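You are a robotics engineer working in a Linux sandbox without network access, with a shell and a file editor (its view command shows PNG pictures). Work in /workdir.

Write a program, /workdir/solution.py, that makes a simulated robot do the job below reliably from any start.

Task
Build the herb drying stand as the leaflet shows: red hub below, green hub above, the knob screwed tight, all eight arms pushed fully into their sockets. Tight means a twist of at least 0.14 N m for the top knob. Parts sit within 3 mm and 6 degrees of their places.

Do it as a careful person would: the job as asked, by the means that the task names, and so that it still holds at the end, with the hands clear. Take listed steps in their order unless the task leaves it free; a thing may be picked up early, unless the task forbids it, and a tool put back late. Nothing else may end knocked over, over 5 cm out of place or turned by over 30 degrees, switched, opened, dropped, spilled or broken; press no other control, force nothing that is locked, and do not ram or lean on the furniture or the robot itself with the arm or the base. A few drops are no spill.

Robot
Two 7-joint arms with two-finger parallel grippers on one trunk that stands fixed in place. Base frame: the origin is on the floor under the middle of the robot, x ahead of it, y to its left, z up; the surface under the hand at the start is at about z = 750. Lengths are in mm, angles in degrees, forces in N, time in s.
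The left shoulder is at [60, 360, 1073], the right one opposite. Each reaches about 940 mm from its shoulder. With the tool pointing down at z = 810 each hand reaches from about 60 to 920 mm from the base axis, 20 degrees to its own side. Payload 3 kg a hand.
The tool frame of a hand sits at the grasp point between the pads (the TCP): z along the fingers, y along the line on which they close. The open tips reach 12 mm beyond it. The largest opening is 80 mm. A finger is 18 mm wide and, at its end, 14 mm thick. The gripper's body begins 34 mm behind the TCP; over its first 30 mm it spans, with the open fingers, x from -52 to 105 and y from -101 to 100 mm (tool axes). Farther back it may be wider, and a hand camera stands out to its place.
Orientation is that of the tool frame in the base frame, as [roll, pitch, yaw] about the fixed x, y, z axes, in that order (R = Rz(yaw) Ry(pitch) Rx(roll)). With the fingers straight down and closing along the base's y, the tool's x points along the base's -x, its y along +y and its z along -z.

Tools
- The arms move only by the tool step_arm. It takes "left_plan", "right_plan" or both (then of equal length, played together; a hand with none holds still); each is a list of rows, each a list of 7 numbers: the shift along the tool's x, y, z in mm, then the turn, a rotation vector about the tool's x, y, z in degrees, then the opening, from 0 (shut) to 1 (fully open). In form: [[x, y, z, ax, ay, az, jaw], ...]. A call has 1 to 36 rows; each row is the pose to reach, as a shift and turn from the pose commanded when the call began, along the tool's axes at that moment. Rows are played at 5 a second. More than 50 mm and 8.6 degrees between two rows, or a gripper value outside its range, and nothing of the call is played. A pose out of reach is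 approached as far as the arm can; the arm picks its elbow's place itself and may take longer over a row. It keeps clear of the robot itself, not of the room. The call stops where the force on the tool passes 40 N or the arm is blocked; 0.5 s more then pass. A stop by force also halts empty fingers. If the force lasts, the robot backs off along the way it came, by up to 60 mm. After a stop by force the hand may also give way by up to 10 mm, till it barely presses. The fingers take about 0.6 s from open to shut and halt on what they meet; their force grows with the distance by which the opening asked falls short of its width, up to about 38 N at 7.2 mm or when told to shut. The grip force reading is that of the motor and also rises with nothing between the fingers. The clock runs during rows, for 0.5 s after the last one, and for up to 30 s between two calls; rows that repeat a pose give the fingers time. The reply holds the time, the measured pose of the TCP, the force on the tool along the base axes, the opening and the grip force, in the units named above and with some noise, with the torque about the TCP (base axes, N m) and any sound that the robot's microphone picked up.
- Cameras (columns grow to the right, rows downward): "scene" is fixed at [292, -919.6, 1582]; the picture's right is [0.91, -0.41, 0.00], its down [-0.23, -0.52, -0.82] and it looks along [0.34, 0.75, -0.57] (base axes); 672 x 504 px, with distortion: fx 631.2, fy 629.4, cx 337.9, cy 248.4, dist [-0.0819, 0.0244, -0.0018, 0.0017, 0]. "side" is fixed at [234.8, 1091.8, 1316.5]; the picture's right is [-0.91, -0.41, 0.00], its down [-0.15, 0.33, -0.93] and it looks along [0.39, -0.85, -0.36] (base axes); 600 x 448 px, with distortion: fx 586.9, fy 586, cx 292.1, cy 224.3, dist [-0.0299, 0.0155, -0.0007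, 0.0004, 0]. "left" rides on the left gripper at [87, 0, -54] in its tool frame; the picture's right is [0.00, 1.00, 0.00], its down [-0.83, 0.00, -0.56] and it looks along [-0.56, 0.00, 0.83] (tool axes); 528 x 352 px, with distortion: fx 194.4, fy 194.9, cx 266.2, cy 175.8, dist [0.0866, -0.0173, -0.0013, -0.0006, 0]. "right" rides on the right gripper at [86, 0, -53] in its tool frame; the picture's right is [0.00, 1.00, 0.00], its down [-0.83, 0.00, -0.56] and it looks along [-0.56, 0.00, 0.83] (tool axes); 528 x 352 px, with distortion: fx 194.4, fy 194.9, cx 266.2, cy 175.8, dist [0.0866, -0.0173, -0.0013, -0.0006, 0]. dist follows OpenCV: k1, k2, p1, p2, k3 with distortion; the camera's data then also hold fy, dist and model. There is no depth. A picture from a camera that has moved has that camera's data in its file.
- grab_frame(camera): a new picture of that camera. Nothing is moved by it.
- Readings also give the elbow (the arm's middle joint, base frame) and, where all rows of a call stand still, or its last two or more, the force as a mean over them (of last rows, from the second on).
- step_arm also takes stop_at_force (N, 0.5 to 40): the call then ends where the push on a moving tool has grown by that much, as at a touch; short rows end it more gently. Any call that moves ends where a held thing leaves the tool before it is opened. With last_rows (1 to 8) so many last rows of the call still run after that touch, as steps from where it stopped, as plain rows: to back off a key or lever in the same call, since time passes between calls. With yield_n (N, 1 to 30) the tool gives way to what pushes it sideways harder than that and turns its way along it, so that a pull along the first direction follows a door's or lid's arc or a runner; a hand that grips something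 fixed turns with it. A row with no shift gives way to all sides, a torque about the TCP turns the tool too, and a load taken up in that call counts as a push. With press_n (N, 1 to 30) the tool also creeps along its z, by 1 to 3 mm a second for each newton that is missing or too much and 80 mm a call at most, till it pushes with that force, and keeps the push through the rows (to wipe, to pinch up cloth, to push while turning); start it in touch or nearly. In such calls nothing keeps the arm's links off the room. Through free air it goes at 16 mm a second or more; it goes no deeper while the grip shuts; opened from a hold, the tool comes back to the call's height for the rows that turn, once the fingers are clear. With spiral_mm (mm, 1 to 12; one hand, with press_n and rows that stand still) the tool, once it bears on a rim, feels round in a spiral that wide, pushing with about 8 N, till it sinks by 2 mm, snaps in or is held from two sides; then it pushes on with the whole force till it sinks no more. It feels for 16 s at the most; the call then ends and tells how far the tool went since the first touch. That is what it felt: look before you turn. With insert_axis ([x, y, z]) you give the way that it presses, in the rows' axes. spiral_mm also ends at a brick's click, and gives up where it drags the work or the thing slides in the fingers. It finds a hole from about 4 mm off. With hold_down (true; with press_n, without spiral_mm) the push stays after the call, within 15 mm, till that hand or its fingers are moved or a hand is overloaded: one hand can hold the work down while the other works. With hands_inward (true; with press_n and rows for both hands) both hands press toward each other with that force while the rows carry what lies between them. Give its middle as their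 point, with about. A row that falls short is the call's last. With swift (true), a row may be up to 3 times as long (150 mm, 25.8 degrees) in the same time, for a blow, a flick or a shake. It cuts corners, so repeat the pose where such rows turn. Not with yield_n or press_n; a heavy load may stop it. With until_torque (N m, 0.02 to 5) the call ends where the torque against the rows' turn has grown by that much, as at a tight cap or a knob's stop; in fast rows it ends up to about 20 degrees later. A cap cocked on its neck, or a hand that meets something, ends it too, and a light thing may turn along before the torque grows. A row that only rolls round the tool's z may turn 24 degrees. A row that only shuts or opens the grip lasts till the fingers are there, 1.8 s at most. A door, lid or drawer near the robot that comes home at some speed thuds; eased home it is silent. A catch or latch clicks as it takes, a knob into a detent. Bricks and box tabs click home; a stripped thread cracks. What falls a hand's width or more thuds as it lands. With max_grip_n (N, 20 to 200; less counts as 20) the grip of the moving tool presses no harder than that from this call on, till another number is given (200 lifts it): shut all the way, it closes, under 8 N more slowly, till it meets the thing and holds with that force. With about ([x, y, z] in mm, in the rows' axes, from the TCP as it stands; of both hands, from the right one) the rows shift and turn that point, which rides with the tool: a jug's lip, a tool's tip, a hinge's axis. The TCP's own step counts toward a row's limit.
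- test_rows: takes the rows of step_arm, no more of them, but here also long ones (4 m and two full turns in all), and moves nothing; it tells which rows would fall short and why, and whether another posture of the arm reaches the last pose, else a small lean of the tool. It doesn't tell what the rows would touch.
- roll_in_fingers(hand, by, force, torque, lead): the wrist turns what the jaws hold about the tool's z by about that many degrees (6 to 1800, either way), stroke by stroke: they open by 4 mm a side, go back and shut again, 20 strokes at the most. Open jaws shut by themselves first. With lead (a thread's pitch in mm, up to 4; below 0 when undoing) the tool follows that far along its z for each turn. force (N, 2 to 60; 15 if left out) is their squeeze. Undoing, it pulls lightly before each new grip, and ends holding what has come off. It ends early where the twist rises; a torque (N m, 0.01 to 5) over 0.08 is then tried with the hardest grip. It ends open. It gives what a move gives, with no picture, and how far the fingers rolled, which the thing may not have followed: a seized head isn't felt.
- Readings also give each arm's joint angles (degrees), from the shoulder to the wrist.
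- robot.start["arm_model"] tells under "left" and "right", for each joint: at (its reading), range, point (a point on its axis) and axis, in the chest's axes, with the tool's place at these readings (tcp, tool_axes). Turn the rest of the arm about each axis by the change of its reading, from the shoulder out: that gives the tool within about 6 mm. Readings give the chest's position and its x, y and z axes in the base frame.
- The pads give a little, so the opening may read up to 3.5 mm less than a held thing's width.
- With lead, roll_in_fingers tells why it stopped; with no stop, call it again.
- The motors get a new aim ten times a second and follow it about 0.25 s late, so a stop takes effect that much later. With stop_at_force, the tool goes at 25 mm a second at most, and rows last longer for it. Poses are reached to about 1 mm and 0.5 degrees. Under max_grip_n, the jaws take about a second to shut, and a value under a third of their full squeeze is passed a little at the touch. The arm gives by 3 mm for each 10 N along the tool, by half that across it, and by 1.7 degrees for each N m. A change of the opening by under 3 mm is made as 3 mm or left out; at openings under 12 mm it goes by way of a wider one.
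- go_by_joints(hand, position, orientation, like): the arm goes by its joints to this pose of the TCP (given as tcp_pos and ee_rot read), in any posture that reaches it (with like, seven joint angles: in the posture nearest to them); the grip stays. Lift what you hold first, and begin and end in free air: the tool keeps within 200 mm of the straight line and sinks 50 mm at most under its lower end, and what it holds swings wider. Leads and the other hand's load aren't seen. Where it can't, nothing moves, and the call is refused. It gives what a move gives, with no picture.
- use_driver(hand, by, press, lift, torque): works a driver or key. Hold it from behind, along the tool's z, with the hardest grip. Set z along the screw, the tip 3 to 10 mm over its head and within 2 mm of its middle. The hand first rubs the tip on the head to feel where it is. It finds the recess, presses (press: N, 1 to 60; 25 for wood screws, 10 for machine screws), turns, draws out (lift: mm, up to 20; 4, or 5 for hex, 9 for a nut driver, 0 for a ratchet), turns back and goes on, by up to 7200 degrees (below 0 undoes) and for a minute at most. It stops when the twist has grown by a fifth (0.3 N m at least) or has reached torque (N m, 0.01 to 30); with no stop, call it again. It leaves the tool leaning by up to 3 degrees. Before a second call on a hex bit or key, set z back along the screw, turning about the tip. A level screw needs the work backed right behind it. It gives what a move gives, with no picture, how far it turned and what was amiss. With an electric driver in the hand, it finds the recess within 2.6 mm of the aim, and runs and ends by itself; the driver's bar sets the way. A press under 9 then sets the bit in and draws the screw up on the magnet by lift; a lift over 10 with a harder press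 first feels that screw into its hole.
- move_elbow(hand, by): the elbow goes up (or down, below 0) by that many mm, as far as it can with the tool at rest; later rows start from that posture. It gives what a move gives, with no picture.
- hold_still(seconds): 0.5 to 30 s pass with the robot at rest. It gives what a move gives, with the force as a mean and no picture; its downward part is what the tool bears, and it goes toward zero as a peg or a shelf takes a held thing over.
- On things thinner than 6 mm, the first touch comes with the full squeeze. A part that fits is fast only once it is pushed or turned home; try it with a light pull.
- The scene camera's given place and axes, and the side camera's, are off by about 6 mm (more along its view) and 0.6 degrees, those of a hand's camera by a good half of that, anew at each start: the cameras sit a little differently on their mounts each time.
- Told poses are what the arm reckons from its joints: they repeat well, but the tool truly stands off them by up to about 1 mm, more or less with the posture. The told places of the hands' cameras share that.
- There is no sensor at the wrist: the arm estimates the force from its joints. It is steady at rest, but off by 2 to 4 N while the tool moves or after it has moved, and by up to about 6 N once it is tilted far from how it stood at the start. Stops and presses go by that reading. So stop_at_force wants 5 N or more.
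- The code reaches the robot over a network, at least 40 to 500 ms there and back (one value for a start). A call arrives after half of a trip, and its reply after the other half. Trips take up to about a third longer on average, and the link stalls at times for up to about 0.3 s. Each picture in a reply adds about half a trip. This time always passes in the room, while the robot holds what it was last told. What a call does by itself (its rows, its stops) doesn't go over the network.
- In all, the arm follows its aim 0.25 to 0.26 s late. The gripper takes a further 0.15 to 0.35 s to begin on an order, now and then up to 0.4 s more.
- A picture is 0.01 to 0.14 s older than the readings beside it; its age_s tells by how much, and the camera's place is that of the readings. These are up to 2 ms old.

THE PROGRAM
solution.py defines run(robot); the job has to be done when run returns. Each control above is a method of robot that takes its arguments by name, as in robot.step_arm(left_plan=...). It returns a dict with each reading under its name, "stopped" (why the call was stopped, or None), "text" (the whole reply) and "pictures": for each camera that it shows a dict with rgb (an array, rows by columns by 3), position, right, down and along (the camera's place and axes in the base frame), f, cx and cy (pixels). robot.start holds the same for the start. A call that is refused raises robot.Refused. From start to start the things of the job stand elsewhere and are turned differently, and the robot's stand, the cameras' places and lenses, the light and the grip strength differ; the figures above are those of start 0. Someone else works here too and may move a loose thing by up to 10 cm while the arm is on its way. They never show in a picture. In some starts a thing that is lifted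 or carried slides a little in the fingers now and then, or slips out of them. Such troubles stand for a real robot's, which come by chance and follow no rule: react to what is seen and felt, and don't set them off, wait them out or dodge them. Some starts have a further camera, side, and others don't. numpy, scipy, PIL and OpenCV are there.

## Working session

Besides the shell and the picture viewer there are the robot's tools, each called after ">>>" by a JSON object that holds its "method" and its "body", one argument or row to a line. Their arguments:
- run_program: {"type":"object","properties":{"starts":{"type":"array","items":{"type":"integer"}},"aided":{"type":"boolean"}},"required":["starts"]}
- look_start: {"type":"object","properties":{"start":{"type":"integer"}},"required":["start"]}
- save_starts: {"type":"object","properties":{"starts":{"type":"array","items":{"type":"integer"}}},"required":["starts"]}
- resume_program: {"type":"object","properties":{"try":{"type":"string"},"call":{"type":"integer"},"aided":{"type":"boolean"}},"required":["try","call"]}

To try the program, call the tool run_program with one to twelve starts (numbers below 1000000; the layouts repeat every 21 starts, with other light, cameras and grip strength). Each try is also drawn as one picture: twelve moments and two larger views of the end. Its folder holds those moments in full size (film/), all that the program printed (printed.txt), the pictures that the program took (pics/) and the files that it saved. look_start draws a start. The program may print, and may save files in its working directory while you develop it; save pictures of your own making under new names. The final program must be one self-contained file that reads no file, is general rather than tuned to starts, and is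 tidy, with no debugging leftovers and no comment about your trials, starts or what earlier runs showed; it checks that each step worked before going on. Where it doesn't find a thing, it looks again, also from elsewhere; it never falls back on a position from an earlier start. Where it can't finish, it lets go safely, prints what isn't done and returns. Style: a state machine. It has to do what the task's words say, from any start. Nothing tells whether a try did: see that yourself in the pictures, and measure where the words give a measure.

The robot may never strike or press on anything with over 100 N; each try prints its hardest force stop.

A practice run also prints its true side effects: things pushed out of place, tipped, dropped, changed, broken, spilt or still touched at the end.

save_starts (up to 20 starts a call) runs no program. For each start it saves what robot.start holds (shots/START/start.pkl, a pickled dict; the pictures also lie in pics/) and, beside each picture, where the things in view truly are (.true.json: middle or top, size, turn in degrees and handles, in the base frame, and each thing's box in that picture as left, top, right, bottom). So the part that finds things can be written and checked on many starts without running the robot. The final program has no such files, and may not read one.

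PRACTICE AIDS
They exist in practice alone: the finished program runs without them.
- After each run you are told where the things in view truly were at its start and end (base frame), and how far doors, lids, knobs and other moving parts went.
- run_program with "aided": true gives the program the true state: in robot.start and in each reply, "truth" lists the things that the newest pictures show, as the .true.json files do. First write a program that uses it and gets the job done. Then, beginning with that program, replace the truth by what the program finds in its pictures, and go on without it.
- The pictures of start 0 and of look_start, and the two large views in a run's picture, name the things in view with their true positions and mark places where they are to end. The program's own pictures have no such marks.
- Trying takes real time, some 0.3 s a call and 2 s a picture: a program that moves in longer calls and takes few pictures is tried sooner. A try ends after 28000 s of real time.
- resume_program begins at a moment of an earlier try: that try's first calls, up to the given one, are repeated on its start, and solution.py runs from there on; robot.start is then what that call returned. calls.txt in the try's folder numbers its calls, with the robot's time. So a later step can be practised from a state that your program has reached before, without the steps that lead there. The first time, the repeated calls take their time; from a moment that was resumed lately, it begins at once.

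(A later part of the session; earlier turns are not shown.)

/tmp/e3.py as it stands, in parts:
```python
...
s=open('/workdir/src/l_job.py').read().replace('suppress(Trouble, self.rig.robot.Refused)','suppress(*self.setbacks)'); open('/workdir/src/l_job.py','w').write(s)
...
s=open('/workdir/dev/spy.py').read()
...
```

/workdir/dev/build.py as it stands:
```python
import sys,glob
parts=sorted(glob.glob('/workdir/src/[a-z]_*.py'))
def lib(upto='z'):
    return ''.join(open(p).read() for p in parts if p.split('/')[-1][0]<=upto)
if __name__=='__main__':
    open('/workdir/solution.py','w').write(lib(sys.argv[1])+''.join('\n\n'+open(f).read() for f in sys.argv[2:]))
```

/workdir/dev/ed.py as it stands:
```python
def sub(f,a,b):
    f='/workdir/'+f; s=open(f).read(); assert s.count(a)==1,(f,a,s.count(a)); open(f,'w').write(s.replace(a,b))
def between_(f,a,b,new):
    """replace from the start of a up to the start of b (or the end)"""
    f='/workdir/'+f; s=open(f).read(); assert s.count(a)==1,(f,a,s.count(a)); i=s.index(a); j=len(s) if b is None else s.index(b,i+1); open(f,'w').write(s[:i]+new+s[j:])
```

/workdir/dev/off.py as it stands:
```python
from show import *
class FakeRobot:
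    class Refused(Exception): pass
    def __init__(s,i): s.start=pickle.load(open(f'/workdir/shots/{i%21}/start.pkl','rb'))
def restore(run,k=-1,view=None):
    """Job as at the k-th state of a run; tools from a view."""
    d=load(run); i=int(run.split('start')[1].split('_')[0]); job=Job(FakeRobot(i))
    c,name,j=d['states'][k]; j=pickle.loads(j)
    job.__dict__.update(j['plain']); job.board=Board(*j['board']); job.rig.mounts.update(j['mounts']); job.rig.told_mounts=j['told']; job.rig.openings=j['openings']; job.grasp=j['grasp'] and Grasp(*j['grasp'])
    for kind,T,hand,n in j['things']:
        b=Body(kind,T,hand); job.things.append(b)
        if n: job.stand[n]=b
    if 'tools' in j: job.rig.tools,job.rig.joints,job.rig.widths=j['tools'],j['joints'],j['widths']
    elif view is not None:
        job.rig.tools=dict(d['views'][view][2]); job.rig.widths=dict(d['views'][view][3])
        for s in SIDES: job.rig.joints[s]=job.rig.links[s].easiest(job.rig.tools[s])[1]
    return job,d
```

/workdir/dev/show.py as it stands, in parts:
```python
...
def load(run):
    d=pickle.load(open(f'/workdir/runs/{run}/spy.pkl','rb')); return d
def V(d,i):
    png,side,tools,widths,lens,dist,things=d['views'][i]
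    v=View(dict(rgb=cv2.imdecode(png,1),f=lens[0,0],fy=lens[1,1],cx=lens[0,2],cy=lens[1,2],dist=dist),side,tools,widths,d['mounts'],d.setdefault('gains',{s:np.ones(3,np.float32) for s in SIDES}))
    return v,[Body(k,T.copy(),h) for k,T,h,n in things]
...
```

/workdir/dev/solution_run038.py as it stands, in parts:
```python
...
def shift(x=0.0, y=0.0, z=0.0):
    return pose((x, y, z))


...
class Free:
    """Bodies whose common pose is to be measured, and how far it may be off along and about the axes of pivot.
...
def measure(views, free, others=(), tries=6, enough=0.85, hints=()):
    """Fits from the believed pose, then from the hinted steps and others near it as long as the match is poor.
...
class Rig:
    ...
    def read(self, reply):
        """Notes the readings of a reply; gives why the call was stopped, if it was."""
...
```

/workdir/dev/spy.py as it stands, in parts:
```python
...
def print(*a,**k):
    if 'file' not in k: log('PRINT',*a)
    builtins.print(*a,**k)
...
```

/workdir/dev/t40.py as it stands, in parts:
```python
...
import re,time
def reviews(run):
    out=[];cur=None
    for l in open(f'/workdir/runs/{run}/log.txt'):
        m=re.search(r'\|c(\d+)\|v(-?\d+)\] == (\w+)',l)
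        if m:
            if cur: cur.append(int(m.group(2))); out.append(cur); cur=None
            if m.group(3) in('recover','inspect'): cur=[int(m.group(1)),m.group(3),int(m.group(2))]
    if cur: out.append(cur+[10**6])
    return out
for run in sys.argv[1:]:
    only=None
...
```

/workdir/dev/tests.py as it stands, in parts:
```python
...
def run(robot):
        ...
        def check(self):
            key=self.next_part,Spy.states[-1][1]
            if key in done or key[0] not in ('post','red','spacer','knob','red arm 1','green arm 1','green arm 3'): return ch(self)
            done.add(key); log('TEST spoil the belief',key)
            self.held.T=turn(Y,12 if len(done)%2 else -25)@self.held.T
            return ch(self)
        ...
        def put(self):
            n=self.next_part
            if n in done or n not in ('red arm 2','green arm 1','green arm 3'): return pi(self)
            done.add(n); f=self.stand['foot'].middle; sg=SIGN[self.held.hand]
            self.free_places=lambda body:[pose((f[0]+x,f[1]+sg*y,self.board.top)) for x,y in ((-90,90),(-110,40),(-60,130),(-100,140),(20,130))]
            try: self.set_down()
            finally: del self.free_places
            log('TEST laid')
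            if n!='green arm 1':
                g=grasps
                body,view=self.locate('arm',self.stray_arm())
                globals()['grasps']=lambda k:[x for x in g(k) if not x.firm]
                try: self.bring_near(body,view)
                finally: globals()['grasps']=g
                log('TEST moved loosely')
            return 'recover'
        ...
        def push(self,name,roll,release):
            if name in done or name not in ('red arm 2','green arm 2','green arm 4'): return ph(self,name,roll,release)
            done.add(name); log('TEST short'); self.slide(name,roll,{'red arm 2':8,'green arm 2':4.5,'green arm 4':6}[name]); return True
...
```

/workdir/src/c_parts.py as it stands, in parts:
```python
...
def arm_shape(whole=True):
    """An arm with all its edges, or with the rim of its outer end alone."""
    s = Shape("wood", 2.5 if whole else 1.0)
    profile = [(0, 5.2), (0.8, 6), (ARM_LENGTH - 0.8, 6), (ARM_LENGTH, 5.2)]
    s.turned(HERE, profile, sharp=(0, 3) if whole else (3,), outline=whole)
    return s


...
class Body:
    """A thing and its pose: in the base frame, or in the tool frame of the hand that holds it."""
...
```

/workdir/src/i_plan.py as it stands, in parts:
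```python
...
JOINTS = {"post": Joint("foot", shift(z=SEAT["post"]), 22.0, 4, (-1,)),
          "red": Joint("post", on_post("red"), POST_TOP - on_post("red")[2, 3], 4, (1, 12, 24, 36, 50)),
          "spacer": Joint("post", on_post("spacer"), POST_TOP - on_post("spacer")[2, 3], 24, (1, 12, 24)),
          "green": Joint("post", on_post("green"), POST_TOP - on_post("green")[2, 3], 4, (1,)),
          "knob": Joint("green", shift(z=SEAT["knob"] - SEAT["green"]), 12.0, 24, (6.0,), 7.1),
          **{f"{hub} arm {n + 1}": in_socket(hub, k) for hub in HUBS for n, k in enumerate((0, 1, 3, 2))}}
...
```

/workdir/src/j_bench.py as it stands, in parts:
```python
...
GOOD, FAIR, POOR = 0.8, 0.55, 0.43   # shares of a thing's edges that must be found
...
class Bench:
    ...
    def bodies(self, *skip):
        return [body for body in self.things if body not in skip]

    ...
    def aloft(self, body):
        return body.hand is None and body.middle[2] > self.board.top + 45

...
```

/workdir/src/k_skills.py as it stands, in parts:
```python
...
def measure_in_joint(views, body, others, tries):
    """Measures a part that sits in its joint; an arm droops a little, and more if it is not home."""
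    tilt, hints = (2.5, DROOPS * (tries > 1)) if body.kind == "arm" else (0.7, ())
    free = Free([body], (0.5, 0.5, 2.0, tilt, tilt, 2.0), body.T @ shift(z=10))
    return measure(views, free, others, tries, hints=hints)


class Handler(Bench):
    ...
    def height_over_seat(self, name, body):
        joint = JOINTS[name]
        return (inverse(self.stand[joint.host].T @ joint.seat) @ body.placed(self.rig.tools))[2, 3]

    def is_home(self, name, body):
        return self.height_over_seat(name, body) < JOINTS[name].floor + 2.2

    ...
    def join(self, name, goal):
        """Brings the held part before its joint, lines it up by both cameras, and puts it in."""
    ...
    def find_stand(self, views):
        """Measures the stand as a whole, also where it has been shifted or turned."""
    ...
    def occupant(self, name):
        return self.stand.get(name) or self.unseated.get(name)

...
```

```bash
cd /workdir && cat > dev/t43.py <<'E'
from off import *
import re
src=open('/workdir/dev/t40.py').read(); exec(src[src.index('def reviews'):src.index('for run in sys')])
CASES=[('032_start28',626,'green arm 1',[]),('032_start35',692,'red arm 1',[]),('032_start38',591,'red arm 2',[]),('037_start210',442,'red arm 3',[]),('037_start215',664,'green arm 4',[]),('037_start216',595,'red arm 1',[]),
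('040_start405',384,'red arm 2',[]),('040_start405',384,'red arm 2',[132]),('040_start405',433,'red arm 2',[]),('040_start405',768,'red arm 2',[]),('040_start405',768,'green arm 2',[]),('040_start405',768,'green arm 4',[]),('040_start404',375,'red arm 2',[]),('040_start404',375,'red arm 2',[134]),('040_start404',664,'green arm 2',[])]
for run,c,name,extra in CASES:
    d=load(run); _,st,v0,v1=[r for r in reviews(run) if r[0]==c][0]
    k=max(i for i,s in enumerate(d['states']) if s[0]==c and s[1]==st); job,_=restore(run,k)
    job.stand={n:job.stand[n] for n in ['foot',*JOINTS] if n in job.stand}; job.unseated={}
    views=[V(d,i)[0] for i in [v0+1,v0+2,v0+3]+extra]; job.find_stand(views[:1]); job.find_stand(views)
    joint,known=JOINTS[name],job.occupant(name); others=[b for b in job.bodies(known) if b in job.built or not job.aloft(b)]
    body=Body('arm',known.T if known else job.stand[joint.host].T@joint.seat); m=measure_in_joint(views,body,others,3)
    seat=body.T@shift(z=-job.height_over_seat(name,body)); row=[]
    for h in range(0,17,4):
        e=Body('arm',seat@shift(z=h),shape=arm_shape(False)); f=Free([e],(0.5,0.5,2,2.5,2.5,2),e.T@shift(z=10)); a=measure(views,f,others,1)
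        w=Body('arm',e.T); b=measure_in_joint(views,w,others,1)
        row.append(f'h{job.height_over_seat(name,e):4.1f} e{a:.2f}({f.tally[:,0].sum():.0f}) w{b:.2f}')
    print(run[4:],name,extra,f'{m:.2f}',' | '.join(row),flush=True)
E
OMP_NUM_THREADS=1 python3 dev/t43.py;  grep -E "short|TROUBLE|Error" /tmp/rev.txt | tail -n +7| cut -c1-300; pgrep -f t40.py
```

```text
start28 green arm 1 [] 0.84 h 0.0 e0.00(0) w0.85 | h 4.0 e0.00(4) w0.83 | h 8.0 e0.00(6) w0.83 | h12.2 e0.11(8) w0.83 | h16.2 e0.19(8) w0.80
start35 red arm 1 [] 0.78 h 0.1 e0.11(10) w0.79 | h 4.2 e0.04(10) w0.78 | h 7.8 e0.05(10) w0.76 | h12.5 e0.49(10) w0.76 | h16.2 e0.19(10) w0.74
start38 red arm 2 [] 0.95 h 1.1 e0.24(9) w0.94 | h 5.0 e0.55(13) w0.93 | h 8.5 e0.29(9) w0.93 | h12.2 e0.29(8) w0.93 | h15.9 e0.27(7) w0.93
start210 red arm 3 [] 0.94 h-0.1 e0.02(7) w0.92 | h 4.0 e0.00(7) w0.93 | h 8.0 e0.01(6) w0.90 | h12.3 e0.25(7) w0.88 | h16.0 e0.25(6) w0.88
start215 green arm 4 [] 0.99 h-0.0 e0.00(0) w0.99 | h 4.6 e0.10(11) w0.95 | h 8.3 e0.11(11) w0.92 | h12.9 e0.21(11) w0.91 | h16.3 e0.24(10) w0.90
start216 red arm 1 [] 0.78 h 0.6 e0.24(14) w0.77 | h 5.0 e0.47(16) w0.68 | h 8.8 e0.51(14) w0.77 | h12.5 e0.65(14) w0.78 | h15.8 e0.54(11) w0.79
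start405 red arm 2 [] 0.88 h-0.0 e0.30(13) w0.87 | h 3.7 e0.20(10) w0.88 | h 8.5 e0.35(13) w0.77 | h12.1 e0.30(10) w0.78 | h15.8 e0.25(9) w0.76
start405 red arm 2 [132] 0.87 h 1.4 e0.30(28) w0.89 | h 6.9 e0.77(26) w0.93 | h 8.3 e0.76(20) w0.92 | h12.6 e0.26(23) w0.86 | h15.6 e0.42(20) w0.76
start405 red arm 2 [] 0.79 h 1.7 e0.58(21) w0.79 | h 4.7 e0.60(20) w0.79 | h 7.9 e0.55(18) w0.80 | h11.2 e0.58(18) w0.80 | h16.1 e0.05(18) w0.74
start405 red arm 2 [] 0.84 h 0.7 e0.26(36) w0.87 | h 5.2 e0.46(34) w0.89 | h 8.9 e0.62(32) w0.91 | h11.2 e0.54(31) w0.91 | h15.9 e0.10(31) w0.85
start405 green arm 2 [] 0.89 h 1.7 e0.31(17) w0.89 | h 3.7 e0.75(15) w0.90 | h 8.0 e0.00(0) w0.90 | h12.0 e0.00(0) w0.90 | h16.0 e0.00(0) w0.88
start405 green arm 4 [] 0.91 h 1.5 e0.25(41) w0.93 | h 5.1 e0.65(41) w0.96 | h 7.2 e0.72(23) w0.96 | h11.1 e0.40(8) w0.75 | h16.3 e0.08(10) w0.92
start404 red arm 2 [] 0.89 h 0.0 e0.00(0) w0.89 | h 4.0 e0.00(0) w0.89 | h 8.0 e0.00(0) w0.90 | h11.9 e0.00(0) w0.89 | h15.9 e0.00(0) w0.89
start404 red arm 2 [134] 0.90 h 0.9 e0.10(14) w0.87 | h 5.1 e0.70(14) w0.91 | h 7.6 e0.65(13) w0.91 | h12.2 e0.20(13) w0.88 | h15.9 e0.00(13) w0.87
start404 green arm 2 [] 0.96 h 0.8 e0.50(10) w0.96 | h 4.2 e0.45(9) w0.95 | h 7.6 e0.45(9) w0.96 | h12.0 e0.00(9) w0.93 | h15.9 e0.00(9) w0.91
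11093
```

```bash
cd /workdir && pkill -f t40.py; python3 - <<'E'
import sys; sys.path.insert(0,'dev')
from ed import *
between_('src/k_skills.py','''        shape, tries, odds = (arm_shape''','''        return measure_in_joint(views, body, others, 1), body''','''        shape, tries, odds = (arm_shape(False), 1, 0.15) if kind == "arm" else (None, 3, 0.04)

        def merit(option):   # it takes a fair match to say that a part is not home
            match = measure_in_joint(views, option, others, tries)
            return max(match + odds, FAIR + 0.03) if self.is_home(name, option) else match

        options = [Body(kind, seat @ shift(z=height), shape=shape) for height in np.arange(0, joint.entry, 4)]
        body.T = max(options, key=merit).T
''')
E
(OMP_NUM_THREADS=1 python3 dev/t40.py 040_start405:384,433,768,787 040_start404 037_start215 037_start216 037_start210 040_start315 040_start317 040_start330 > /tmp/o1 2>&1 &  OMP_NUM_THREADS=1 python3 dev/t40.py 032_start28:626 032_start35:692 032_start38:591 037_start22{0,1,2,3,9} 040_start33{1,2} 040_start40{0,1,2} > /tmp/o2 2>&1; wait); cat /tmp/o1 /tmp/o2 | grep -E "short|TROUBLE|Error|no near" | cut -c1-280; cat /tmp/o1 /tmp/o2 | wc -l
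```

```text
040_start405 384 recover 15s turn 1 red1 0.74/0.6 home | red2 0.88/0.5 0.93/7.7 0.93/8.3 short
040_start405 433 recover 10s turn -0 red1 0.94/0.2 home | red2 0.79/4.5 0.87/8.5 short
040_start405 768 inspect 38s turn -0 red1 0.79/1.1 home | red2 0.91/9.9 0.89/10.4 short | red3 0.95/-0.1 home | red4 0.96/0.1 home | green1 0.86/-0.4 home | green2 0.90/3.8 0.92/3.6 short | green3 0.78/0.2 home | green4 0.96/5.8 0.96/6.3 short
040_start405 787 recover 33s turn 1 red1 0.86/-1.2 home | red2 0.92/10.9 0.88/10.9 short | red3 0.83/-0.8 home | red4 0.86/-0.1 home | green1 0.87/-0.6 home | green2 0.87/3.9 0.88/4.4 short | green3 0.82/-0.1 home
      (no near view recorded)
040_start404 375 recover 8s turn 0 red1 0.90/-0.2 home | red2 0.89/0.0 0.90/6.2 0.92/6.3 short
040_start404 664 inspect 24s turn -0 red1 0.96/-0.7 home | red2 0.97/-0.8 home | red3 0.93/-0.4 home | red4 0.96/-0.1 home | green1 0.89/-0.8 home | green2 0.96/3.5 0.97/3.7 short | green3 0.86/-1.3 home | green4 0.95/3.0 0.96/3.4 short
      (no near view recorded)
037_start216 595 inspect 29s turn -1 red1 0.78/13.8 0.82/13.4 short | red2 0.92/-0.9 home | red3 0.98/-0.9 home | red4 0.96/0.3 home | green1 0.87/0.5 home | green2 0.92/-0.1 home | green3 0.79/-1.3 home | green4 0.98/0.0 home
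48
```

```bash
cd /workdir && python3 dev/names.py | grep -v "unused local"; python3 dev/build.py z dev/spy.py dev/tests.py && python3 -c "import ast;ast.parse(open('solution.py').read())" && cp -r src src_bak_041
```

```text
unused {'in_socket'}
unknown self attrs {'width', 'THICKNESS'}
unused methods set()
long []
2354 lines
```

>>> {"method": "run_program", "body": {
  "starts": [402,403,404,405,424,426,427,428,430,435,437,439]
}}

```text
start 402: the program ran to its end; ended at 1880 s after 723 calls; force stops 0; side effects: none; picture: runs/041_start402/film.png
truly, at the start (base frame, mm): herb stand post middle [850.0, 141.0, 782.0], turned 158.0 degrees; hub spacer middle [612.0, -74.0, 774.0], turned 168.0 degrees; drying arm middle [770.0, 145.0, 773.0], turned 0.0 degrees; drying arm middle [724.0, 145.0, 773.0], turned 0.0 degrees; drying arm middle [678.0, 145.0, 773.0], turned 0.0 degrees; drying arm middle [632.0, 145.0, 773.0], turned 0.0 degrees; red hub middle [838.0, -250.0, 772.0], turned -45.0 degrees; drying arm middle [770.0, -345.0, 773.0], turned 0.0 degrees; drying arm middle [724.0, -345.0, 773.0], turned 0.0 degrees; drying arm middle [678.0, -345.0, 773.0], turned 0.0 degrees; drying arm middle [632.0, -345.0, 773.0], turned 0.0 degrees; green hub middle [884.0, -424.0, 772.0], turned -106.0 degrees; top knob middle [667.0, -154.0, 775.0], turned -166.0 degrees
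truly, at the end (base frame, mm): herb stand post middle [752.0, -102.0, 876.0], turned -102.0 degrees; hub spacer middle [751.0, -101.0, 933.0], turned -175.0 degrees; drying arm middle [706.0, -32.0, 973.0], turned 44.0 degrees; drying arm middle [768.0, -20.0, 917.0], turned -7.0 degrees; drying arm middle [670.0, -85.0, 917.0], turned 104.0 degrees; drying arm middle [821.0, -56.0, 973.0], turned -46.0 degrees; red hub middle [752.0, -101.0, 905.0], turned -11.0 degrees; drying arm middle [833.0, -117.0, 917.0], turned 74.0 degrees; drying arm middle [735.0, -183.0, 917.0], turned -16.0 degrees; drying arm middle [797.0, -171.0, 973.0], turned 8.0 degrees; drying arm middle [682.0, -147.0, 974.0], turned -77.0 degrees; green hub middle [751.0, -102.0, 961.0], turned -102.0 degrees; top knob middle [752.0, -102.0, 990.0], turned -24.0 degrees
mode lay
post: in place
red: in place
spacer: in place
green: in place
knob: in place
knob: tight
red arm 1: in place
red arm 2: in place
red arm 3: in place
red arm 4: in place
green arm 1: in place
green arm 2: in place
put_in: no place to lay the arm down
green arm 3: in place
green arm 4: in place
inspect: the red arm 1 is not in its place
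The stand is built.

start 403: the program ran to its end; ended at 1894 s after 778 calls; force stops 0; side effects: none; picture: runs/041_start403/film.png
truly, at the start (base frame, mm): herb stand post middle [850.0, 191.0, 782.0], turned 161.0 degrees; hub spacer middle [610.0, -2.0, 774.0], turned -74.0 degrees; drying arm middle [770.0, 195.0, 773.0], turned 0.0 degrees; drying arm middle [724.0, 195.0, 773.0], turned 0.0 degrees; drying arm middle [678.0, 195.0, 773.0], turned 0.0 degrees; drying arm middle [632.0, 195.0, 773.0], turned 0.0 degrees; red hub middle [900.0, -201.0, 769.0], turned -30.0 degrees; drying arm middle [770.0, -295.0, 773.0], turned 0.0 degrees; drying arm middle [724.0, -295.0, 773.0], turned 0.0 degrees; drying arm middle [678.0, -295.0, 773.0], turned 0.0 degrees; drying arm middle [632.0, -295.0, 773.0], turned 0.0 degrees; green hub middle [882.0, -345.0, 772.0], turned -83.0 degrees; top knob middle [733.0, -149.0, 775.0], turned 138.0 degrees; herb stand work board middle [740.0, -50.0, 765.0], turned -90.0 degrees; herb stand foot middle [790.0, -50.0, 773.0], turned -90.0 degrees
truly, at the end (base frame, mm): herb stand post middle [752.0, -51.0, 876.0], turned -110.0 degrees; hub spacer middle [752.0, -51.0, 933.0], turned -51.0 degrees; drying arm middle [718.0, 25.0, 973.0], turned -156.0 degrees; drying arm middle [781.0, 27.0, 917.0], turned -15.0 degrees; drying arm middle [674.0, -23.0, 918.0], turned 67.0 degrees; drying arm middle [828.0, -17.0, 973.0], turned -54.0 degrees; red hub middle [753.0, -51.0, 905.0], turned -20.0 degrees; drying arm middle [831.0, -79.0, 917.0], turned 70.0 degrees; drying arm middle [724.0, -129.0, 917.0], turned -24.0 degrees; drying arm middle [677.0, -85.0, 973.0], turned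 -76.0 degrees; drying arm middle [787.0, -127.0, 974.0], turned 4.0 degrees; green hub middle [752.0, -51.0, 961.0], turned -21.0 degrees; top knob middle [752.0, -51.0, 990.0], turned -47.0 degrees
truly, parts that move: kitchen scale tare button slides from 0 (shut) to 2 (open) mm: -0 at the start, -0 to -0 on the way, -0 at the end
mode lay
post: in place
red: in place
spacer: in place
green: in place
knob: in place
knob: tight
red arm 1: in place
red arm 2: in place
red arm 3: in place
red arm 4: in place
fetch: the arm is no longer where it was
green arm 1: in place
fetch: the right hand was held up lifting the arm: stopped in row 4 (right hand): the held thing left the tool; the commanded pose is now the measured one
green arm 2: in place
put_in: no place to lay the arm down
green arm 3: in place
green arm 4: in place
The stand is built.

start 404: the program ran to its end; ended at 1772 s after 756 calls; force stops 0; side effects: none; picture: runs/041_start404/film.png
truly, at the start (base frame, mm): herb stand post middle [850.0, 91.0, 782.0], turned 157.0 degrees; hub spacer middle [616.0, -152.0, 774.0], turned 54.0 degrees; drying arm middle [770.0, 95.0, 773.0], turned 0.0 degrees; drying arm middle [724.0, 95.0, 773.0], turned 0.0 degrees; drying arm middle [678.0, 95.0, 773.0], turned 0.0 degrees; drying arm middle [632.0, 95.0, 773.0], turned 0.0 degrees; red hub middle [838.0, -300.0, 772.0], turned -45.0 degrees; drying arm middle [770.0, -395.0, 773.0], turned 0.0 degrees; drying arm middle [724.0, -395.0, 773.0], turned 0.0 degrees; drying arm middle [678.0, -395.0, 773.0], turned 0.0 degrees; drying arm middle [632.0, -395.0, 773.0], turned 0.0 degrees; green hub middle [908.0, -440.0, 767.0], turned 16.0 degrees; top knob middle [679.0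, -287.0, 775.0], turned 159.0 degrees; herb stand work board middle [740.0, -150.0, 765.0], turned -90.0 degrees; herb stand foot middle [790.0, -150.0, 773.0], turned -90.0 degrees
truly, at the end (base frame, mm): herb stand post middle [751.0, -150.0, 876.0], turned -102.0 degrees; hub spacer middle [751.0, -150.0, 933.0], turned 70.0 degrees; drying arm middle [765.0, -67.0, 917.0], turned -5.0 degrees; drying arm middle [706.0, -80.0, 974.0], turned 51.0 degrees; drying arm middle [821.0, -104.0, 973.0], turned -31.0 degrees; drying arm middle [669.0, -135.0, 917.0], turned -96.0 degrees; red hub middle [751.0, -149.0, 905.0], turned -10.0 degrees; drying arm middle [833.0, -164.0, 917.0], turned 75.0 degrees; drying arm middle [736.0, -232.0, 917.0], turned -21.0 degrees; drying arm middle [796.0, -219.0, 974.0], turned 15.0 degrees; drying arm middle [682.0, -196.0, 974.0], turned -72.0 degrees; green hub middle [751.0, -150.0, 961.0], turned -102.0 degrees; top knob middle [751.0, -150.0, 990.0], turned -43.0 degrees
mode short
post: in place
red: in place
spacer: in place
green: in place
knob: in place
knob: tight
red arm 1: in place
put_in: the red arm 2 is not seen in its place
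red arm 2: in place
red arm 3: in place
red arm 4: in place
green arm 1: in place
put_in: the green arm 2 is not seen in its place
green arm 2: in place
green arm 3: in place
put_in: the green arm 4 is not seen in its place
green arm 4: in place
The stand is built.

start 405: the program ran to its end; ended at 2139 s after 800 calls; force stops 0; side effects: none; picture: runs/041_start405/film.png
truly, at the start (base frame, mm): herb stand post middle [850.0, 241.0, 782.0], turned 158.0 degrees; hub spacer middle [659.0, -6.0, 774.0], turned -29.0 degrees; drying arm middle [770.0, 245.0, 773.0], turned 0.0 degrees; drying arm middle [724.0, 245.0, 773.0], turned 0.0 degrees; drying arm middle [678.0, 245.0, 773.0], turned 0.0 degrees; drying arm middle [632.0, 245.0, 773.0], turned 0.0 degrees; red hub middle [903.0, -122.0, 768.0], turned 83.0 degrees; drying arm middle [770.0, -245.0, 773.0], turned 0.0 degrees; drying arm middle [724.0, -245.0, 773.0], turned 0.0 degrees; drying arm middle [678.0, -245.0, 773.0], turned 0.0 degrees; drying arm middle [632.0, -245.0, 773.0], turned 0.0 degrees; green hub middle [854.0, -308.0, 772.0], turned 56.0 degrees; top knob middle [682.0, -138.0, 775.0], turned -9.0 degrees; herb stand work board middle [740.0, 0.0, 765.0], turned -90.0 degrees; herb stand foot middle [790.0, 0.0, 773.0], turned -90.0 degrees
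truly, at the end (base frame, mm): herb stand post middle [754.0, -13.0, 876.0], turned -109.0 degrees; hub spacer middle [753.0, -13.0, 933.0], turned -33.0 degrees; drying arm middle [784.0, 64.0, 918.0], turned -24.0 degrees; drying arm middle [676.0, 17.0, 917.0], turned 64.0 degrees; drying arm middle [829.0, 23.0, 973.0], turned -53.0 degrees; drying arm middle [718.0, 62.0, 974.0], turned 42.0 degrees; red hub middle [754.0, -13.0, 905.0], turned 69.0 degrees; drying arm middle [831.0, -44.0, 917.0], turned 64.0 degrees; drying arm middle [723.0, -91.0, 917.0], turned -26.0 degrees; drying arm middle [790.0, -88.0, 973.0], turned 0.0 degrees; drying arm middle [679.0, -49.0, 974.0], turned -80.0 degrees; green hub middle [754.0, -13.0, 961.0], turned 71.0 degrees; top knob middle [754.0, -13.0, 990.0], turned 158.0 degrees
truly, parts that move: kitchen scale tare button slides from 0 (shut) to 2 (open) mm: -0 at the start, -0 to -0 on the way, -0 at the end
mode short
post: in place
red: in place
spacer: in place
green: in place
knob: in place
knob: tight
red arm 1: in place
fetch: the left hand was held up lifting the arm: stopped in row 3 (left hand): the held thing left the tool; the commanded pose is now the measured one
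put_in: the red arm 2 is not seen in its place
red arm 3: in place
red arm 4: in place
green arm 1: in place
put_in: the green arm 2 is not seen in its place
red arm 2: in place
green arm 2: in place
green arm 3: in place
put_in: the green arm 4 is not seen in its place
green arm 4: in place
The stand is built.

start 424: the program ran to its end; ended at 1577 s after 647 calls; force stops 0; side effects: none; picture: runs/041_start424/film.png
truly, at the start (base frame, mm): herb stand post middle [850.0, 191.0, 782.0], turned 161.0 degrees; hub spacer middle [610.0, -2.0, 774.0], turned -74.0 degrees; drying arm middle [770.0, 195.0, 773.0], turned 0.0 degrees; drying arm middle [724.0, 195.0, 773.0], turned 0.0 degrees; drying arm middle [678.0, 195.0, 773.0], turned 0.0 degrees; drying arm middle [632.0, 195.0, 773.0], turned 0.0 degrees; red hub middle [900.0, -200.0, 769.0], turned -30.0 degrees; drying arm middle [770.0, -295.0, 773.0], turned 0.0 degrees; drying arm middle [724.0, -295.0, 773.0], turned 0.0 degrees; drying arm middle [678.0, -295.0, 773.0], turned 0.0 degrees; drying arm middle [632.0, -295.0, 773.0], turned 0.0 degrees; green hub middle [882.0, -345.0, 772.0], turned -83.0 degrees; top knob middle [733.0, -149.0, 775.0], turned 138.0 degrees; herb stand work board middle [740.0, -50.0, 765.0], turned -90.0 degrees; herb stand foot middle [790.0, -50.0, 773.0], turned -90.0 degrees
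truly, at the end (base frame, mm): herb stand post middle [752.0, -50.0, 876.0], turned -110.0 degrees; hub spacer middle [752.0, -50.0, 933.0], turned -62.0 degrees; drying arm middle [780.0, 29.0, 917.0], turned -15.0 degrees; drying arm middle [673.0, -22.0, 917.0], turned 66.0 degrees; drying arm middle [716.0, 26.0, 973.0], turned 36.0 degrees; drying arm middle [827.0, -14.0, 973.0], turned -39.0 degrees; red hub middle [752.0, -50.0, 905.0], turned -19.0 degrees; drying arm middle [831.0, -77.0, 917.0], turned 66.0 degrees; drying arm middle [724.0, -128.0, 917.0], turned -24.0 degrees; drying arm middle [788.0, -125.0, 973.0], turned 3.0 degrees; drying arm middle [677.0, -86.0, 974.0], turned -100.0 degrees; green hub middle [752.0, -50.0, 961.0], turned -20.0 degrees; top knob middle [752.0, -50.0, 990.0], turned -80.0 degrees
mode None
post: in place
red: in place
spacer: in place
green: in place
knob: in place
knob: tight
red arm 1: in place
red arm 2: in place
red arm 3: in place
red arm 4: in place
put_in: the green arm 1 could not be put in as it was held
green arm 1: in place
green arm 2: in place
green arm 3: in place
green arm 4: in place
The stand is built.

start 426: the program ran to its end; ended at 1475 s after 638 calls; force stops 0; side effects: none; picture: runs/041_start426/film.png
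truly, at the start (base frame, mm): herb stand post middle [850.0, 241.0, 782.0], turned 158.0 degrees; hub spacer middle [659.0, -6.0, 774.0], turned -29.0 degrees; drying arm middle [770.0, 245.0, 773.0], turned 0.0 degrees; drying arm middle [724.0, 245.0, 773.0], turned 0.0 degrees; drying arm middle [678.0, 245.0, 773.0], turned 0.0 degrees; drying arm middle [632.0, 245.0, 773.0], turned 0.0 degrees; red hub middle [903.0, -122.0, 768.0], turned 83.0 degrees; drying arm middle [770.0, -245.0, 773.0], turned 0.0 degrees; drying arm middle [724.0, -245.0, 773.0], turned 0.0 degrees; drying arm middle [678.0, -245.0, 773.0], turned 0.0 degrees; drying arm middle [632.0, -245.0, 773.0], turned 0.0 degrees; green hub middle [854.0, -308.0, 772.0], turned 56.0 degrees; top knob middle [682.0, -138.0, 775.0], turned -9.0 degrees; herb stand work board middle [740.0, 0.0, 765.0], turned -90.0 degrees; herb stand foot middle [790.0, 0.0, 773.0], turned -90.0 degrees
truly, at the end (base frame, mm): herb stand post middle [754.0, -14.0, 876.0], turned -110.0 degrees; hub spacer middle [755.0, -14.0, 933.0], turned -42.0 degrees; drying arm middle [784.0, 64.0, 918.0], turned -13.0 degrees; drying arm middle [677.0, 16.0, 917.0], turned 65.0 degrees; drying arm middle [720.0, 62.0, 974.0], turned 42.0 degrees; drying arm middle [830.0, 22.0, 973.0], turned -40.0 degrees; red hub middle [755.0, -14.0, 905.0], turned 69.0 degrees; drying arm middle [833.0, -43.0, 917.0], turned 58.0 degrees; drying arm middle [725.0, -91.0, 918.0], turned -23.0 degrees; drying arm middle [790.0, -89.0, 973.0], turned 1.0 degrees; drying arm middle [679.0, -49.0, 973.0], turned -85.0 degrees; green hub middle [755.0, -14.0, 961.0], turned 70.0 degrees; top knob middle [754.0, -14.0, 990.0],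 turned 111.0 degrees
mode None
post: in place
red: in place
fetch: the spacer is no longer where it was
spacer: in place
green: in place
knob: in place
knob: tight
red arm 1: in place
red arm 2: in place
red arm 3: in place
red arm 4: in place
green arm 1: in place
green arm 2: in place
green arm 3: in place
green arm 4: in place
The stand is built.

start 427: the program ran to its end; ended at 1010 s after 419 calls; force stops 0; side effects: none; picture: runs/041_start427/film.png
truly, at the start (base frame, mm): herb stand post middle [850.0, 291.0, 782.0], turned 155.0 degrees; hub spacer middle [638.0, 70.0, 774.0], turned -172.0 degrees; drying arm middle [770.0, 295.0, 773.0], turned 0.0 degrees; drying arm middle [724.0, 295.0, 773.0], turned 0.0 degrees; drying arm middle [678.0, 295.0, 773.0], turned 0.0 degrees; drying arm middle [632.0, 295.0, 773.0], turned 0.0 degrees; red hub middle [658.0, -23.0, 772.0], turned 117.0 degrees; drying arm middle [770.0, -195.0, 773.0], turned 0.0 degrees; drying arm middle [724.0, -195.0, 773.0], turned 0.0 degrees; drying arm middle [678.0, -195.0, 773.0], turned 0.0 degrees; drying arm middle [632.0, -195.0, 773.0], turned 0.0 degrees; green hub middle [837.0, -295.0, 772.0], turned 29.0 degrees; top knob middle [908.0, 85.0, 766.0], turned 142.0 degrees; herb stand work board middle [740.0, 50.0, 765.0], turned -90.0 degrees; herb stand foot middle [790.0, 50.0, 773.0], turned -90.0 degrees
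truly, at the end (base frame, mm): herb stand post middle [752.0, 51.0, 876.0], turned -68.0 degrees; hub spacer middle [751.0, 51.0, 933.0], turned 158.0 degrees; drying arm middle [770.0, 295.0, 773.0], turned 0.0 degrees; drying arm middle [724.0, 295.0, 773.0], turned 0.0 degrees; drying arm middle [678.0, 295.0, 773.0], turned 0.0 degrees; drying arm middle [632.0, 295.0, 773.0], turned 0.0 degrees; red hub middle [752.0, 51.0, 905.0], turned 109.0 degrees; drying arm middle [770.0, -195.0, 773.0], turned 0.0 degrees; drying arm middle [724.0, -195.0, 773.0], turned 0.0 degrees; drying arm middle [678.0, -195.0, 773.0], turned 0.0 degrees; drying arm middle [632.0, -195.0, 773.0], turned 0.0 degrees; green hub middle [752.0, 51.0, 961.0], turned 110.0 degrees; top knob middle [922.0, 125.0, 764.0], turned -166.0 degrees
truly, parts that move: kitchen scale tare button slides from 0 (shut) to 2 (open) mm: -0 at the start, -0 to -0 on the way, -0 at the end
mode None
gather: the left arm did not get through: stopped (left hand): the held thing left the tool; the commanded pose is now the measured one
post: in place
red: in place
spacer: in place
green: in place
fetch: the fingers shut to 36 mm on the knob
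fetch: the knob lies where no hand can take it
fetch: the knob lies where no hand can take it
fetch: the knob lies where no hand can take it
fetch: the knob lies where no hand can take it
fetch: the knob lies where no hand can take it
fetch: the knob lies where no hand can take it
fetch: the knob lies where no hand can take it
fetch: the fingers shut to 36 mm on the knob
Not done: knob, red arm 1, red arm 2, red arm 3, red arm 4, green arm 1, green arm 2, green arm 3, green arm 4, tightening the knob

start 428: the program ran to its end; ended at 1477 s after 644 calls; force stops 0; side effects: none; picture: runs/041_start428/film.png
truly, at the start (base frame, mm): herb stand post middle [850.0, 291.0, 782.0], turned 158.0 degrees; hub spacer middle [630.0, 47.0, 774.0], turned 47.0 degrees; drying arm middle [770.0, 295.0, 773.0], turned 0.0 degrees; drying arm middle [724.0, 295.0, 773.0], turned 0.0 degrees; drying arm middle [678.0, 295.0, 773.0], turned 0.0 degrees; drying arm middle [632.0, 295.0, 773.0], turned 0.0 degrees; red hub middle [858.0, -90.0, 772.0], turned 159.0 degrees; drying arm middle [770.0, -195.0, 773.0], turned 0.0 degrees; drying arm middle [724.0, -195.0, 773.0], turned 0.0 degrees; drying arm middle [678.0, -195.0, 773.0], turned 0.0 degrees; drying arm middle [632.0, -195.0, 773.0], turned 0.0 degrees; green hub middle [901.0, -226.0, 769.0], turned 122.0 degrees; top knob middle [662.0, -91.0, 775.0], turned -34.0 degrees; herb stand work board middle [740.0, 50.0, 765.0], turned -90.0 degrees; herb stand foot middle [790.0, 50.0, 773.0], turned -90.0 degrees
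truly, at the end (base frame, mm): herb stand post middle [752.0, 51.0, 876.0], turned -66.0 degrees; hub spacer middle [752.0, 51.0, 933.0], turned 27.0 degrees; drying arm middle [827.0, 88.0, 917.0], turned -59.0 degrees; drying arm middle [715.0, 126.0, 917.0], turned 31.0 degrees; drying arm middle [783.0, 129.0, 973.0], turned 4.0 degrees; drying arm middle [675.0, 82.0, 973.0], turned 93.0 degrees; red hub middle [752.0, 52.0, 905.0], turned 116.0 degrees; drying arm middle [789.0, -23.0, 917.0], turned 22.0 degrees; drying arm middle [677.0, 15.0, 917.0], turned -59.0 degrees; drying arm middle [830.0, 21.0, 973.0], turned 44.0 degrees; drying arm middle [722.0, -26.0, 973.0], turned -42.0 degrees; green hub middle [752.0, 51.0, 961.0], turned 24.0 degrees; top knob middle [752.0, 52.0, 990.0], turned 131.0 degrees
truly, parts that move: kitchen scale tare button slides from 0 (shut) to 2 (open) mm: -0 at the start, -0 to -0 on the way, -0 at the end
mode None
gather: the right arm did not get through: stopped (right hand): the held thing left the tool; the commanded pose is now the measured one
post: in place
red: in place
spacer: in place
green: in place
knob: in place
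knob: tight
red arm 1: in place
red arm 2: in place
red arm 3: in place
red arm 4: in place
green arm 1: in place
green arm 2: in place
green arm 3: in place
green arm 4: in place
The stand is built.

start 430: the program ran to its end; ended at 1573 s after 635 calls; force stops 0; side effects: none; picture: runs/041_start430/film.png
truly, at the start (base frame, mm): herb stand post middle [850.0, 191.0, 782.0], turned 158.0 degrees; hub spacer middle [607.0, -62.0, 774.0], turned -23.0 degrees; drying arm middle [770.0, 195.0, 773.0], turned 0.0 degrees; drying arm middle [724.0, 195.0, 773.0], turned 0.0 degrees; drying arm middle [678.0, 195.0, 773.0], turned 0.0 degrees; drying arm middle [632.0, 195.0, 773.0], turned 0.0 degrees; red hub middle [843.0, -174.0, 772.0], turned -18.0 degrees; drying arm middle [770.0, -295.0, 773.0], turned 0.0 degrees; drying arm middle [724.0, -295.0, 773.0], turned 0.0 degrees; drying arm middle [678.0, -295.0, 773.0], turned 0.0 degrees; drying arm middle [632.0, -295.0, 773.0], turned 0.0 degrees; green hub middle [888.0, -347.0, 772.0], turned -63.0 degrees; top knob middle [649.0, -120.0, 775.0], turned 28.0 degrees; herb stand work board middle [740.0, -50.0, 765.0], turned -90.0 degrees
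truly, at the end (base frame, mm): herb stand post middle [752.0, -50.0, 876.0], turned -109.0 degrees; hub spacer middle [752.0, -50.0, 933.0], turned -13.0 degrees; drying arm middle [780.0, 29.0, 917.0], turned -15.0 degrees; drying arm middle [674.0, -21.0, 917.0], turned 65.0 degrees; drying arm middle [827.0, -14.0, 974.0], turned -46.0 degrees; drying arm middle [716.0, 26.0, 973.0], turned 51.0 degrees; red hub middle [752.0, -50.0, 905.0], turned -20.0 degrees; drying arm middle [830.0, -78.0, 917.0], turned 65.0 degrees; drying arm middle [724.0, -128.0, 917.0], turned -25.0 degrees; drying arm middle [788.0, -125.0, 974.0], turned 7.0 degrees; drying arm middle [677.0, -85.0, 973.0], turned -86.0 degrees; green hub middle [752.0, -50.0, 961.0], turned -20.0 degrees; top knob middle [752.0, -50.0, 990.0], turned 152.0 degrees
mode None
post: in place
fetch: the right hand was held up lifting the red: stopped in row 2 (right hand): the held thing left the tool; the commanded pose is now the measured one
red: in place
spacer: in place
green: in place
knob: in place
knob: tight
red arm 1: in place
red arm 2: in place
red arm 3: in place
red arm 4: in place
green arm 1: in place
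green arm 2: in place
green arm 3: in place
green arm 4: in place
The stand is built.

start 435: the program ran to its end; ended at 1747 s after 707 calls; force stops 0; side effects: none; picture: runs/041_start435/film.png
truly, at the start (base frame, mm): herb stand post middle [850.0, 141.0, 782.0], turned 158.0 degrees; hub spacer middle [648.0, -136.0, 774.0], turned -112.0 degrees; drying arm middle [770.0, 145.0, 773.0], turned 0.0 degrees; drying arm middle [724.0, 145.0, 773.0], turned 0.0 degrees; drying arm middle [678.0, 145.0, 773.0], turned 0.0 degrees; drying arm middle [632.0, 145.0, 773.0], turned 0.0 degrees; red hub middle [838.0, -250.0, 772.0], turned -45.0 degrees; drying arm middle [770.0, -345.0, 773.0], turned 0.0 degrees; drying arm middle [724.0, -345.0, 773.0], turned 0.0 degrees; drying arm middle [678.0, -345.0, 773.0], turned 0.0 degrees; drying arm middle [632.0, -345.0, 773.0], turned 0.0 degrees; green hub middle [911.0, -418.0, 765.0], turned 80.0 degrees; top knob middle [691.0, -231.0, 775.0], turned 174.0 degrees; herb stand work board middle [740.0, -100.0, 765.0], turned -90.0 degrees; herb stand foot middle [790.0, -100.0, 773.0], turned -90.0 degrees
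truly, at the end (base frame, mm): herb stand post middle [752.0, -101.0, 876.0], turned -103.0 degrees; hub spacer middle [751.0, -101.0, 933.0], turned 113.0 degrees; drying arm middle [770.0, -21.0, 918.0], turned -6.0 degrees; drying arm middle [822.0, -57.0, 973.0], turned -32.0 degrees; drying arm middle [671.0, -83.0, 918.0], turned 98.0 degrees; drying arm middle [708.0, -31.0, 974.0], turned 51.0 degrees; red hub middle [752.0, -102.0, 905.0], turned -13.0 degrees; drying arm middle [833.0, -120.0, 917.0], turned 72.0 degrees; drying arm middle [733.0, -183.0, 917.0], turned -18.0 degrees; drying arm middle [796.0, -172.0, 973.0], turned 7.0 degrees; drying arm middle [681.0, -146.0, 974.0], turned -74.0 degrees; green hub middle [752.0, -101.0, 961.0], turned 167.0 degrees; top knob middle [752.0, -101.0, 990.0], turned -42.0 degrees
truly, parts that move: kitchen scale tare button slides from 0 (shut) to 2 (open) mm: -0 at the start, -0 to -0 on the way, -0 at the end
mode None
gather: the fingers shut to 34 mm on the green
post: in place
red: in place
put_in: the spacer does not go in
spacer: in place
fetch: the green had to be moved first
green: in place
knob: in place
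knob: tight
red arm 1: in place
red arm 2: in place
red arm 3: in place
red arm 4: in place
green arm 1: in place
green arm 2: in place
green arm 3: in place
green arm 4: in place
The stand is built.

start 437: the program ran to its end; ended at 1465 s after 613 calls; force stops 0; side effects: none; picture: runs/041_start437/film.png
truly, at the start (base frame, mm): herb stand post middle [850.0, 241.0, 782.0], turned 161.0 degrees; hub spacer middle [673.0, 58.0, 774.0], turned 105.0 degrees; drying arm middle [770.0, 245.0, 773.0], turned 0.0 degrees; drying arm middle [724.0, 245.0, 773.0], turned 0.0 degrees; drying arm middle [678.0, 245.0, 773.0], turned 0.0 degrees; drying arm middle [632.0, 245.0, 773.0], turned 0.0 degrees; red hub middle [881.0, -142.0, 772.0], turned -113.0 degrees; drying arm middle [770.0, -245.0, 773.0], turned 0.0 degrees; drying arm middle [724.0, -245.0, 773.0], turned 0.0 degrees; drying arm middle [678.0, -245.0, 773.0], turned 0.0 degrees; drying arm middle [632.0, -245.0, 773.0], turned 0.0 degrees; green hub middle [839.0, -357.0, 772.0], turned -96.0 degrees; top knob middle [774.0, -118.0, 775.0], turned -139.0 degrees; herb stand work board middle [740.0, 0.0, 765.0], turned -90.0 degrees; herb stand foot middle [790.0, 0.0, 773.0], turned -90.0 degrees
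truly, at the end (base frame, mm): herb stand post middle [754.0, -14.0, 876.0], turned -110.0 degrees; hub spacer middle [753.0, -14.0, 933.0], turned 102.0 degrees; drying arm middle [783.0, 64.0, 917.0], turned -16.0 degrees; drying arm middle [676.0, 16.0, 917.0], turned 64.0 degrees; drying arm middle [719.0, 62.0, 974.0], turned 44.0 degrees; drying arm middle [829.0, 21.0, 973.0], turned -40.0 degrees; red hub middle [754.0, -14.0, 905.0], turned -111.0 degrees; drying arm middle [831.0, -43.0, 917.0], turned 64.0 degrees; drying arm middle [724.0, -92.0, 918.0], turned -24.0 degrees; drying arm middle [788.0, -89.0, 973.0], turned 4.0 degrees; drying arm middle [678.0, -49.0, 974.0], turned -82.0 degrees; green hub middle [753.0, -14.0, 961.0], turned -110.0 degrees; top knob middle [754.0, -14.0, 990.0], turned 30.0 degrees
truly, parts that move: kitchen scale tare button slides from 0 (shut) to 2 (open) mm: -0 at the start, -0 to -0 on the way, -0 at the end
mode None
post: in place
red: in place
spacer: in place
green: in place
knob: in place
knob: tight
red arm 1: in place
red arm 2: in place
red arm 3: in place
red arm 4: in place
green arm 1: in place
green arm 2: in place
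green arm 3: in place
green arm 4: in place
The stand is built.

start 439: the program ran to its end; ended at 1564 s after 611 calls; force stops 0; side effects: none; picture: runs/041_start439/film.png
truly, at the start (base frame, mm): herb stand post middle [850.0, 291.0, 782.0], turned 158.0 degrees; hub spacer middle [616.0, 56.0, 774.0], turned 5.0 degrees; drying arm middle [770.0, 295.0, 773.0], turned 0.0 degrees; drying arm middle [724.0, 295.0, 773.0], turned 0.0 degrees; drying arm middle [678.0, 295.0, 773.0], turned 0.0 degrees; drying arm middle [632.0, 295.0, 773.0], turned 0.0 degrees; red hub middle [845.0, -91.0, 772.0], turned -157.0 degrees; drying arm middle [770.0, -195.0, 773.0], turned 0.0 degrees; drying arm middle [724.0, -195.0, 773.0], turned 0.0 degrees; drying arm middle [678.0, -195.0, 773.0], turned 0.0 degrees; drying arm middle [632.0, -195.0, 773.0], turned 0.0 degrees; green hub middle [906.0, -268.0, 768.0], turned -26.0 degrees; top knob middle [687.0, -84.0, 775.0], turned 31.0 degrees; herb stand work board middle [740.0, 50.0, 765.0], turned -90.0 degrees
truly, at the end (base frame, mm): herb stand post middle [752.0, 50.0, 876.0], turned 22.0 degrees; hub spacer middle [752.0, 50.0, 933.0], turned 27.0 degrees; drying arm middle [830.0, 79.0, 917.0], turned -65.0 degrees; drying arm middle [723.0, 128.0, 918.0], turned 24.0 degrees; drying arm middle [785.0, 126.0, 974.0], turned -3.0 degrees; drying arm middle [675.0, 83.0, 973.0], turned 92.0 degrees; red hub middle [752.0, 50.0, 905.0], turned -160.0 degrees; drying arm middle [780.0, -28.0, 918.0], turned 12.0 degrees; drying arm middle [673.0, 21.0, 917.0], turned -65.0 degrees; drying arm middle [828.0, 17.0, 973.0], turned 41.0 degrees; drying arm middle [719.0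, -26.0, 973.0], turned -47.0 degrees; green hub middle [752.0, 50.0, 961.0], turned -68.0 degrees; top knob middle [752.0, 50.0, 990.0], turned -134.0 degrees
truly, parts that move: white tart box inner wall turns from 90 (shut) to 0 (open) degrees: 0 at the start, 0 to 0 on the way, 0 at the end; kitchen scale tare button slides from 0 (shut) to 2 (open) mm: -0 at the start, -0 to -0 on the way, -0 at the end
mode None
post: in place
red: in place
spacer: in place
green: in place
knob: in place
knob: tight
red arm 1: in place
red arm 2: in place
red arm 3: in place
red arm 4: in place
green arm 1: in place
green arm 2: in place
green arm 3: in place
green arm 4: in place
The stand is built.
```

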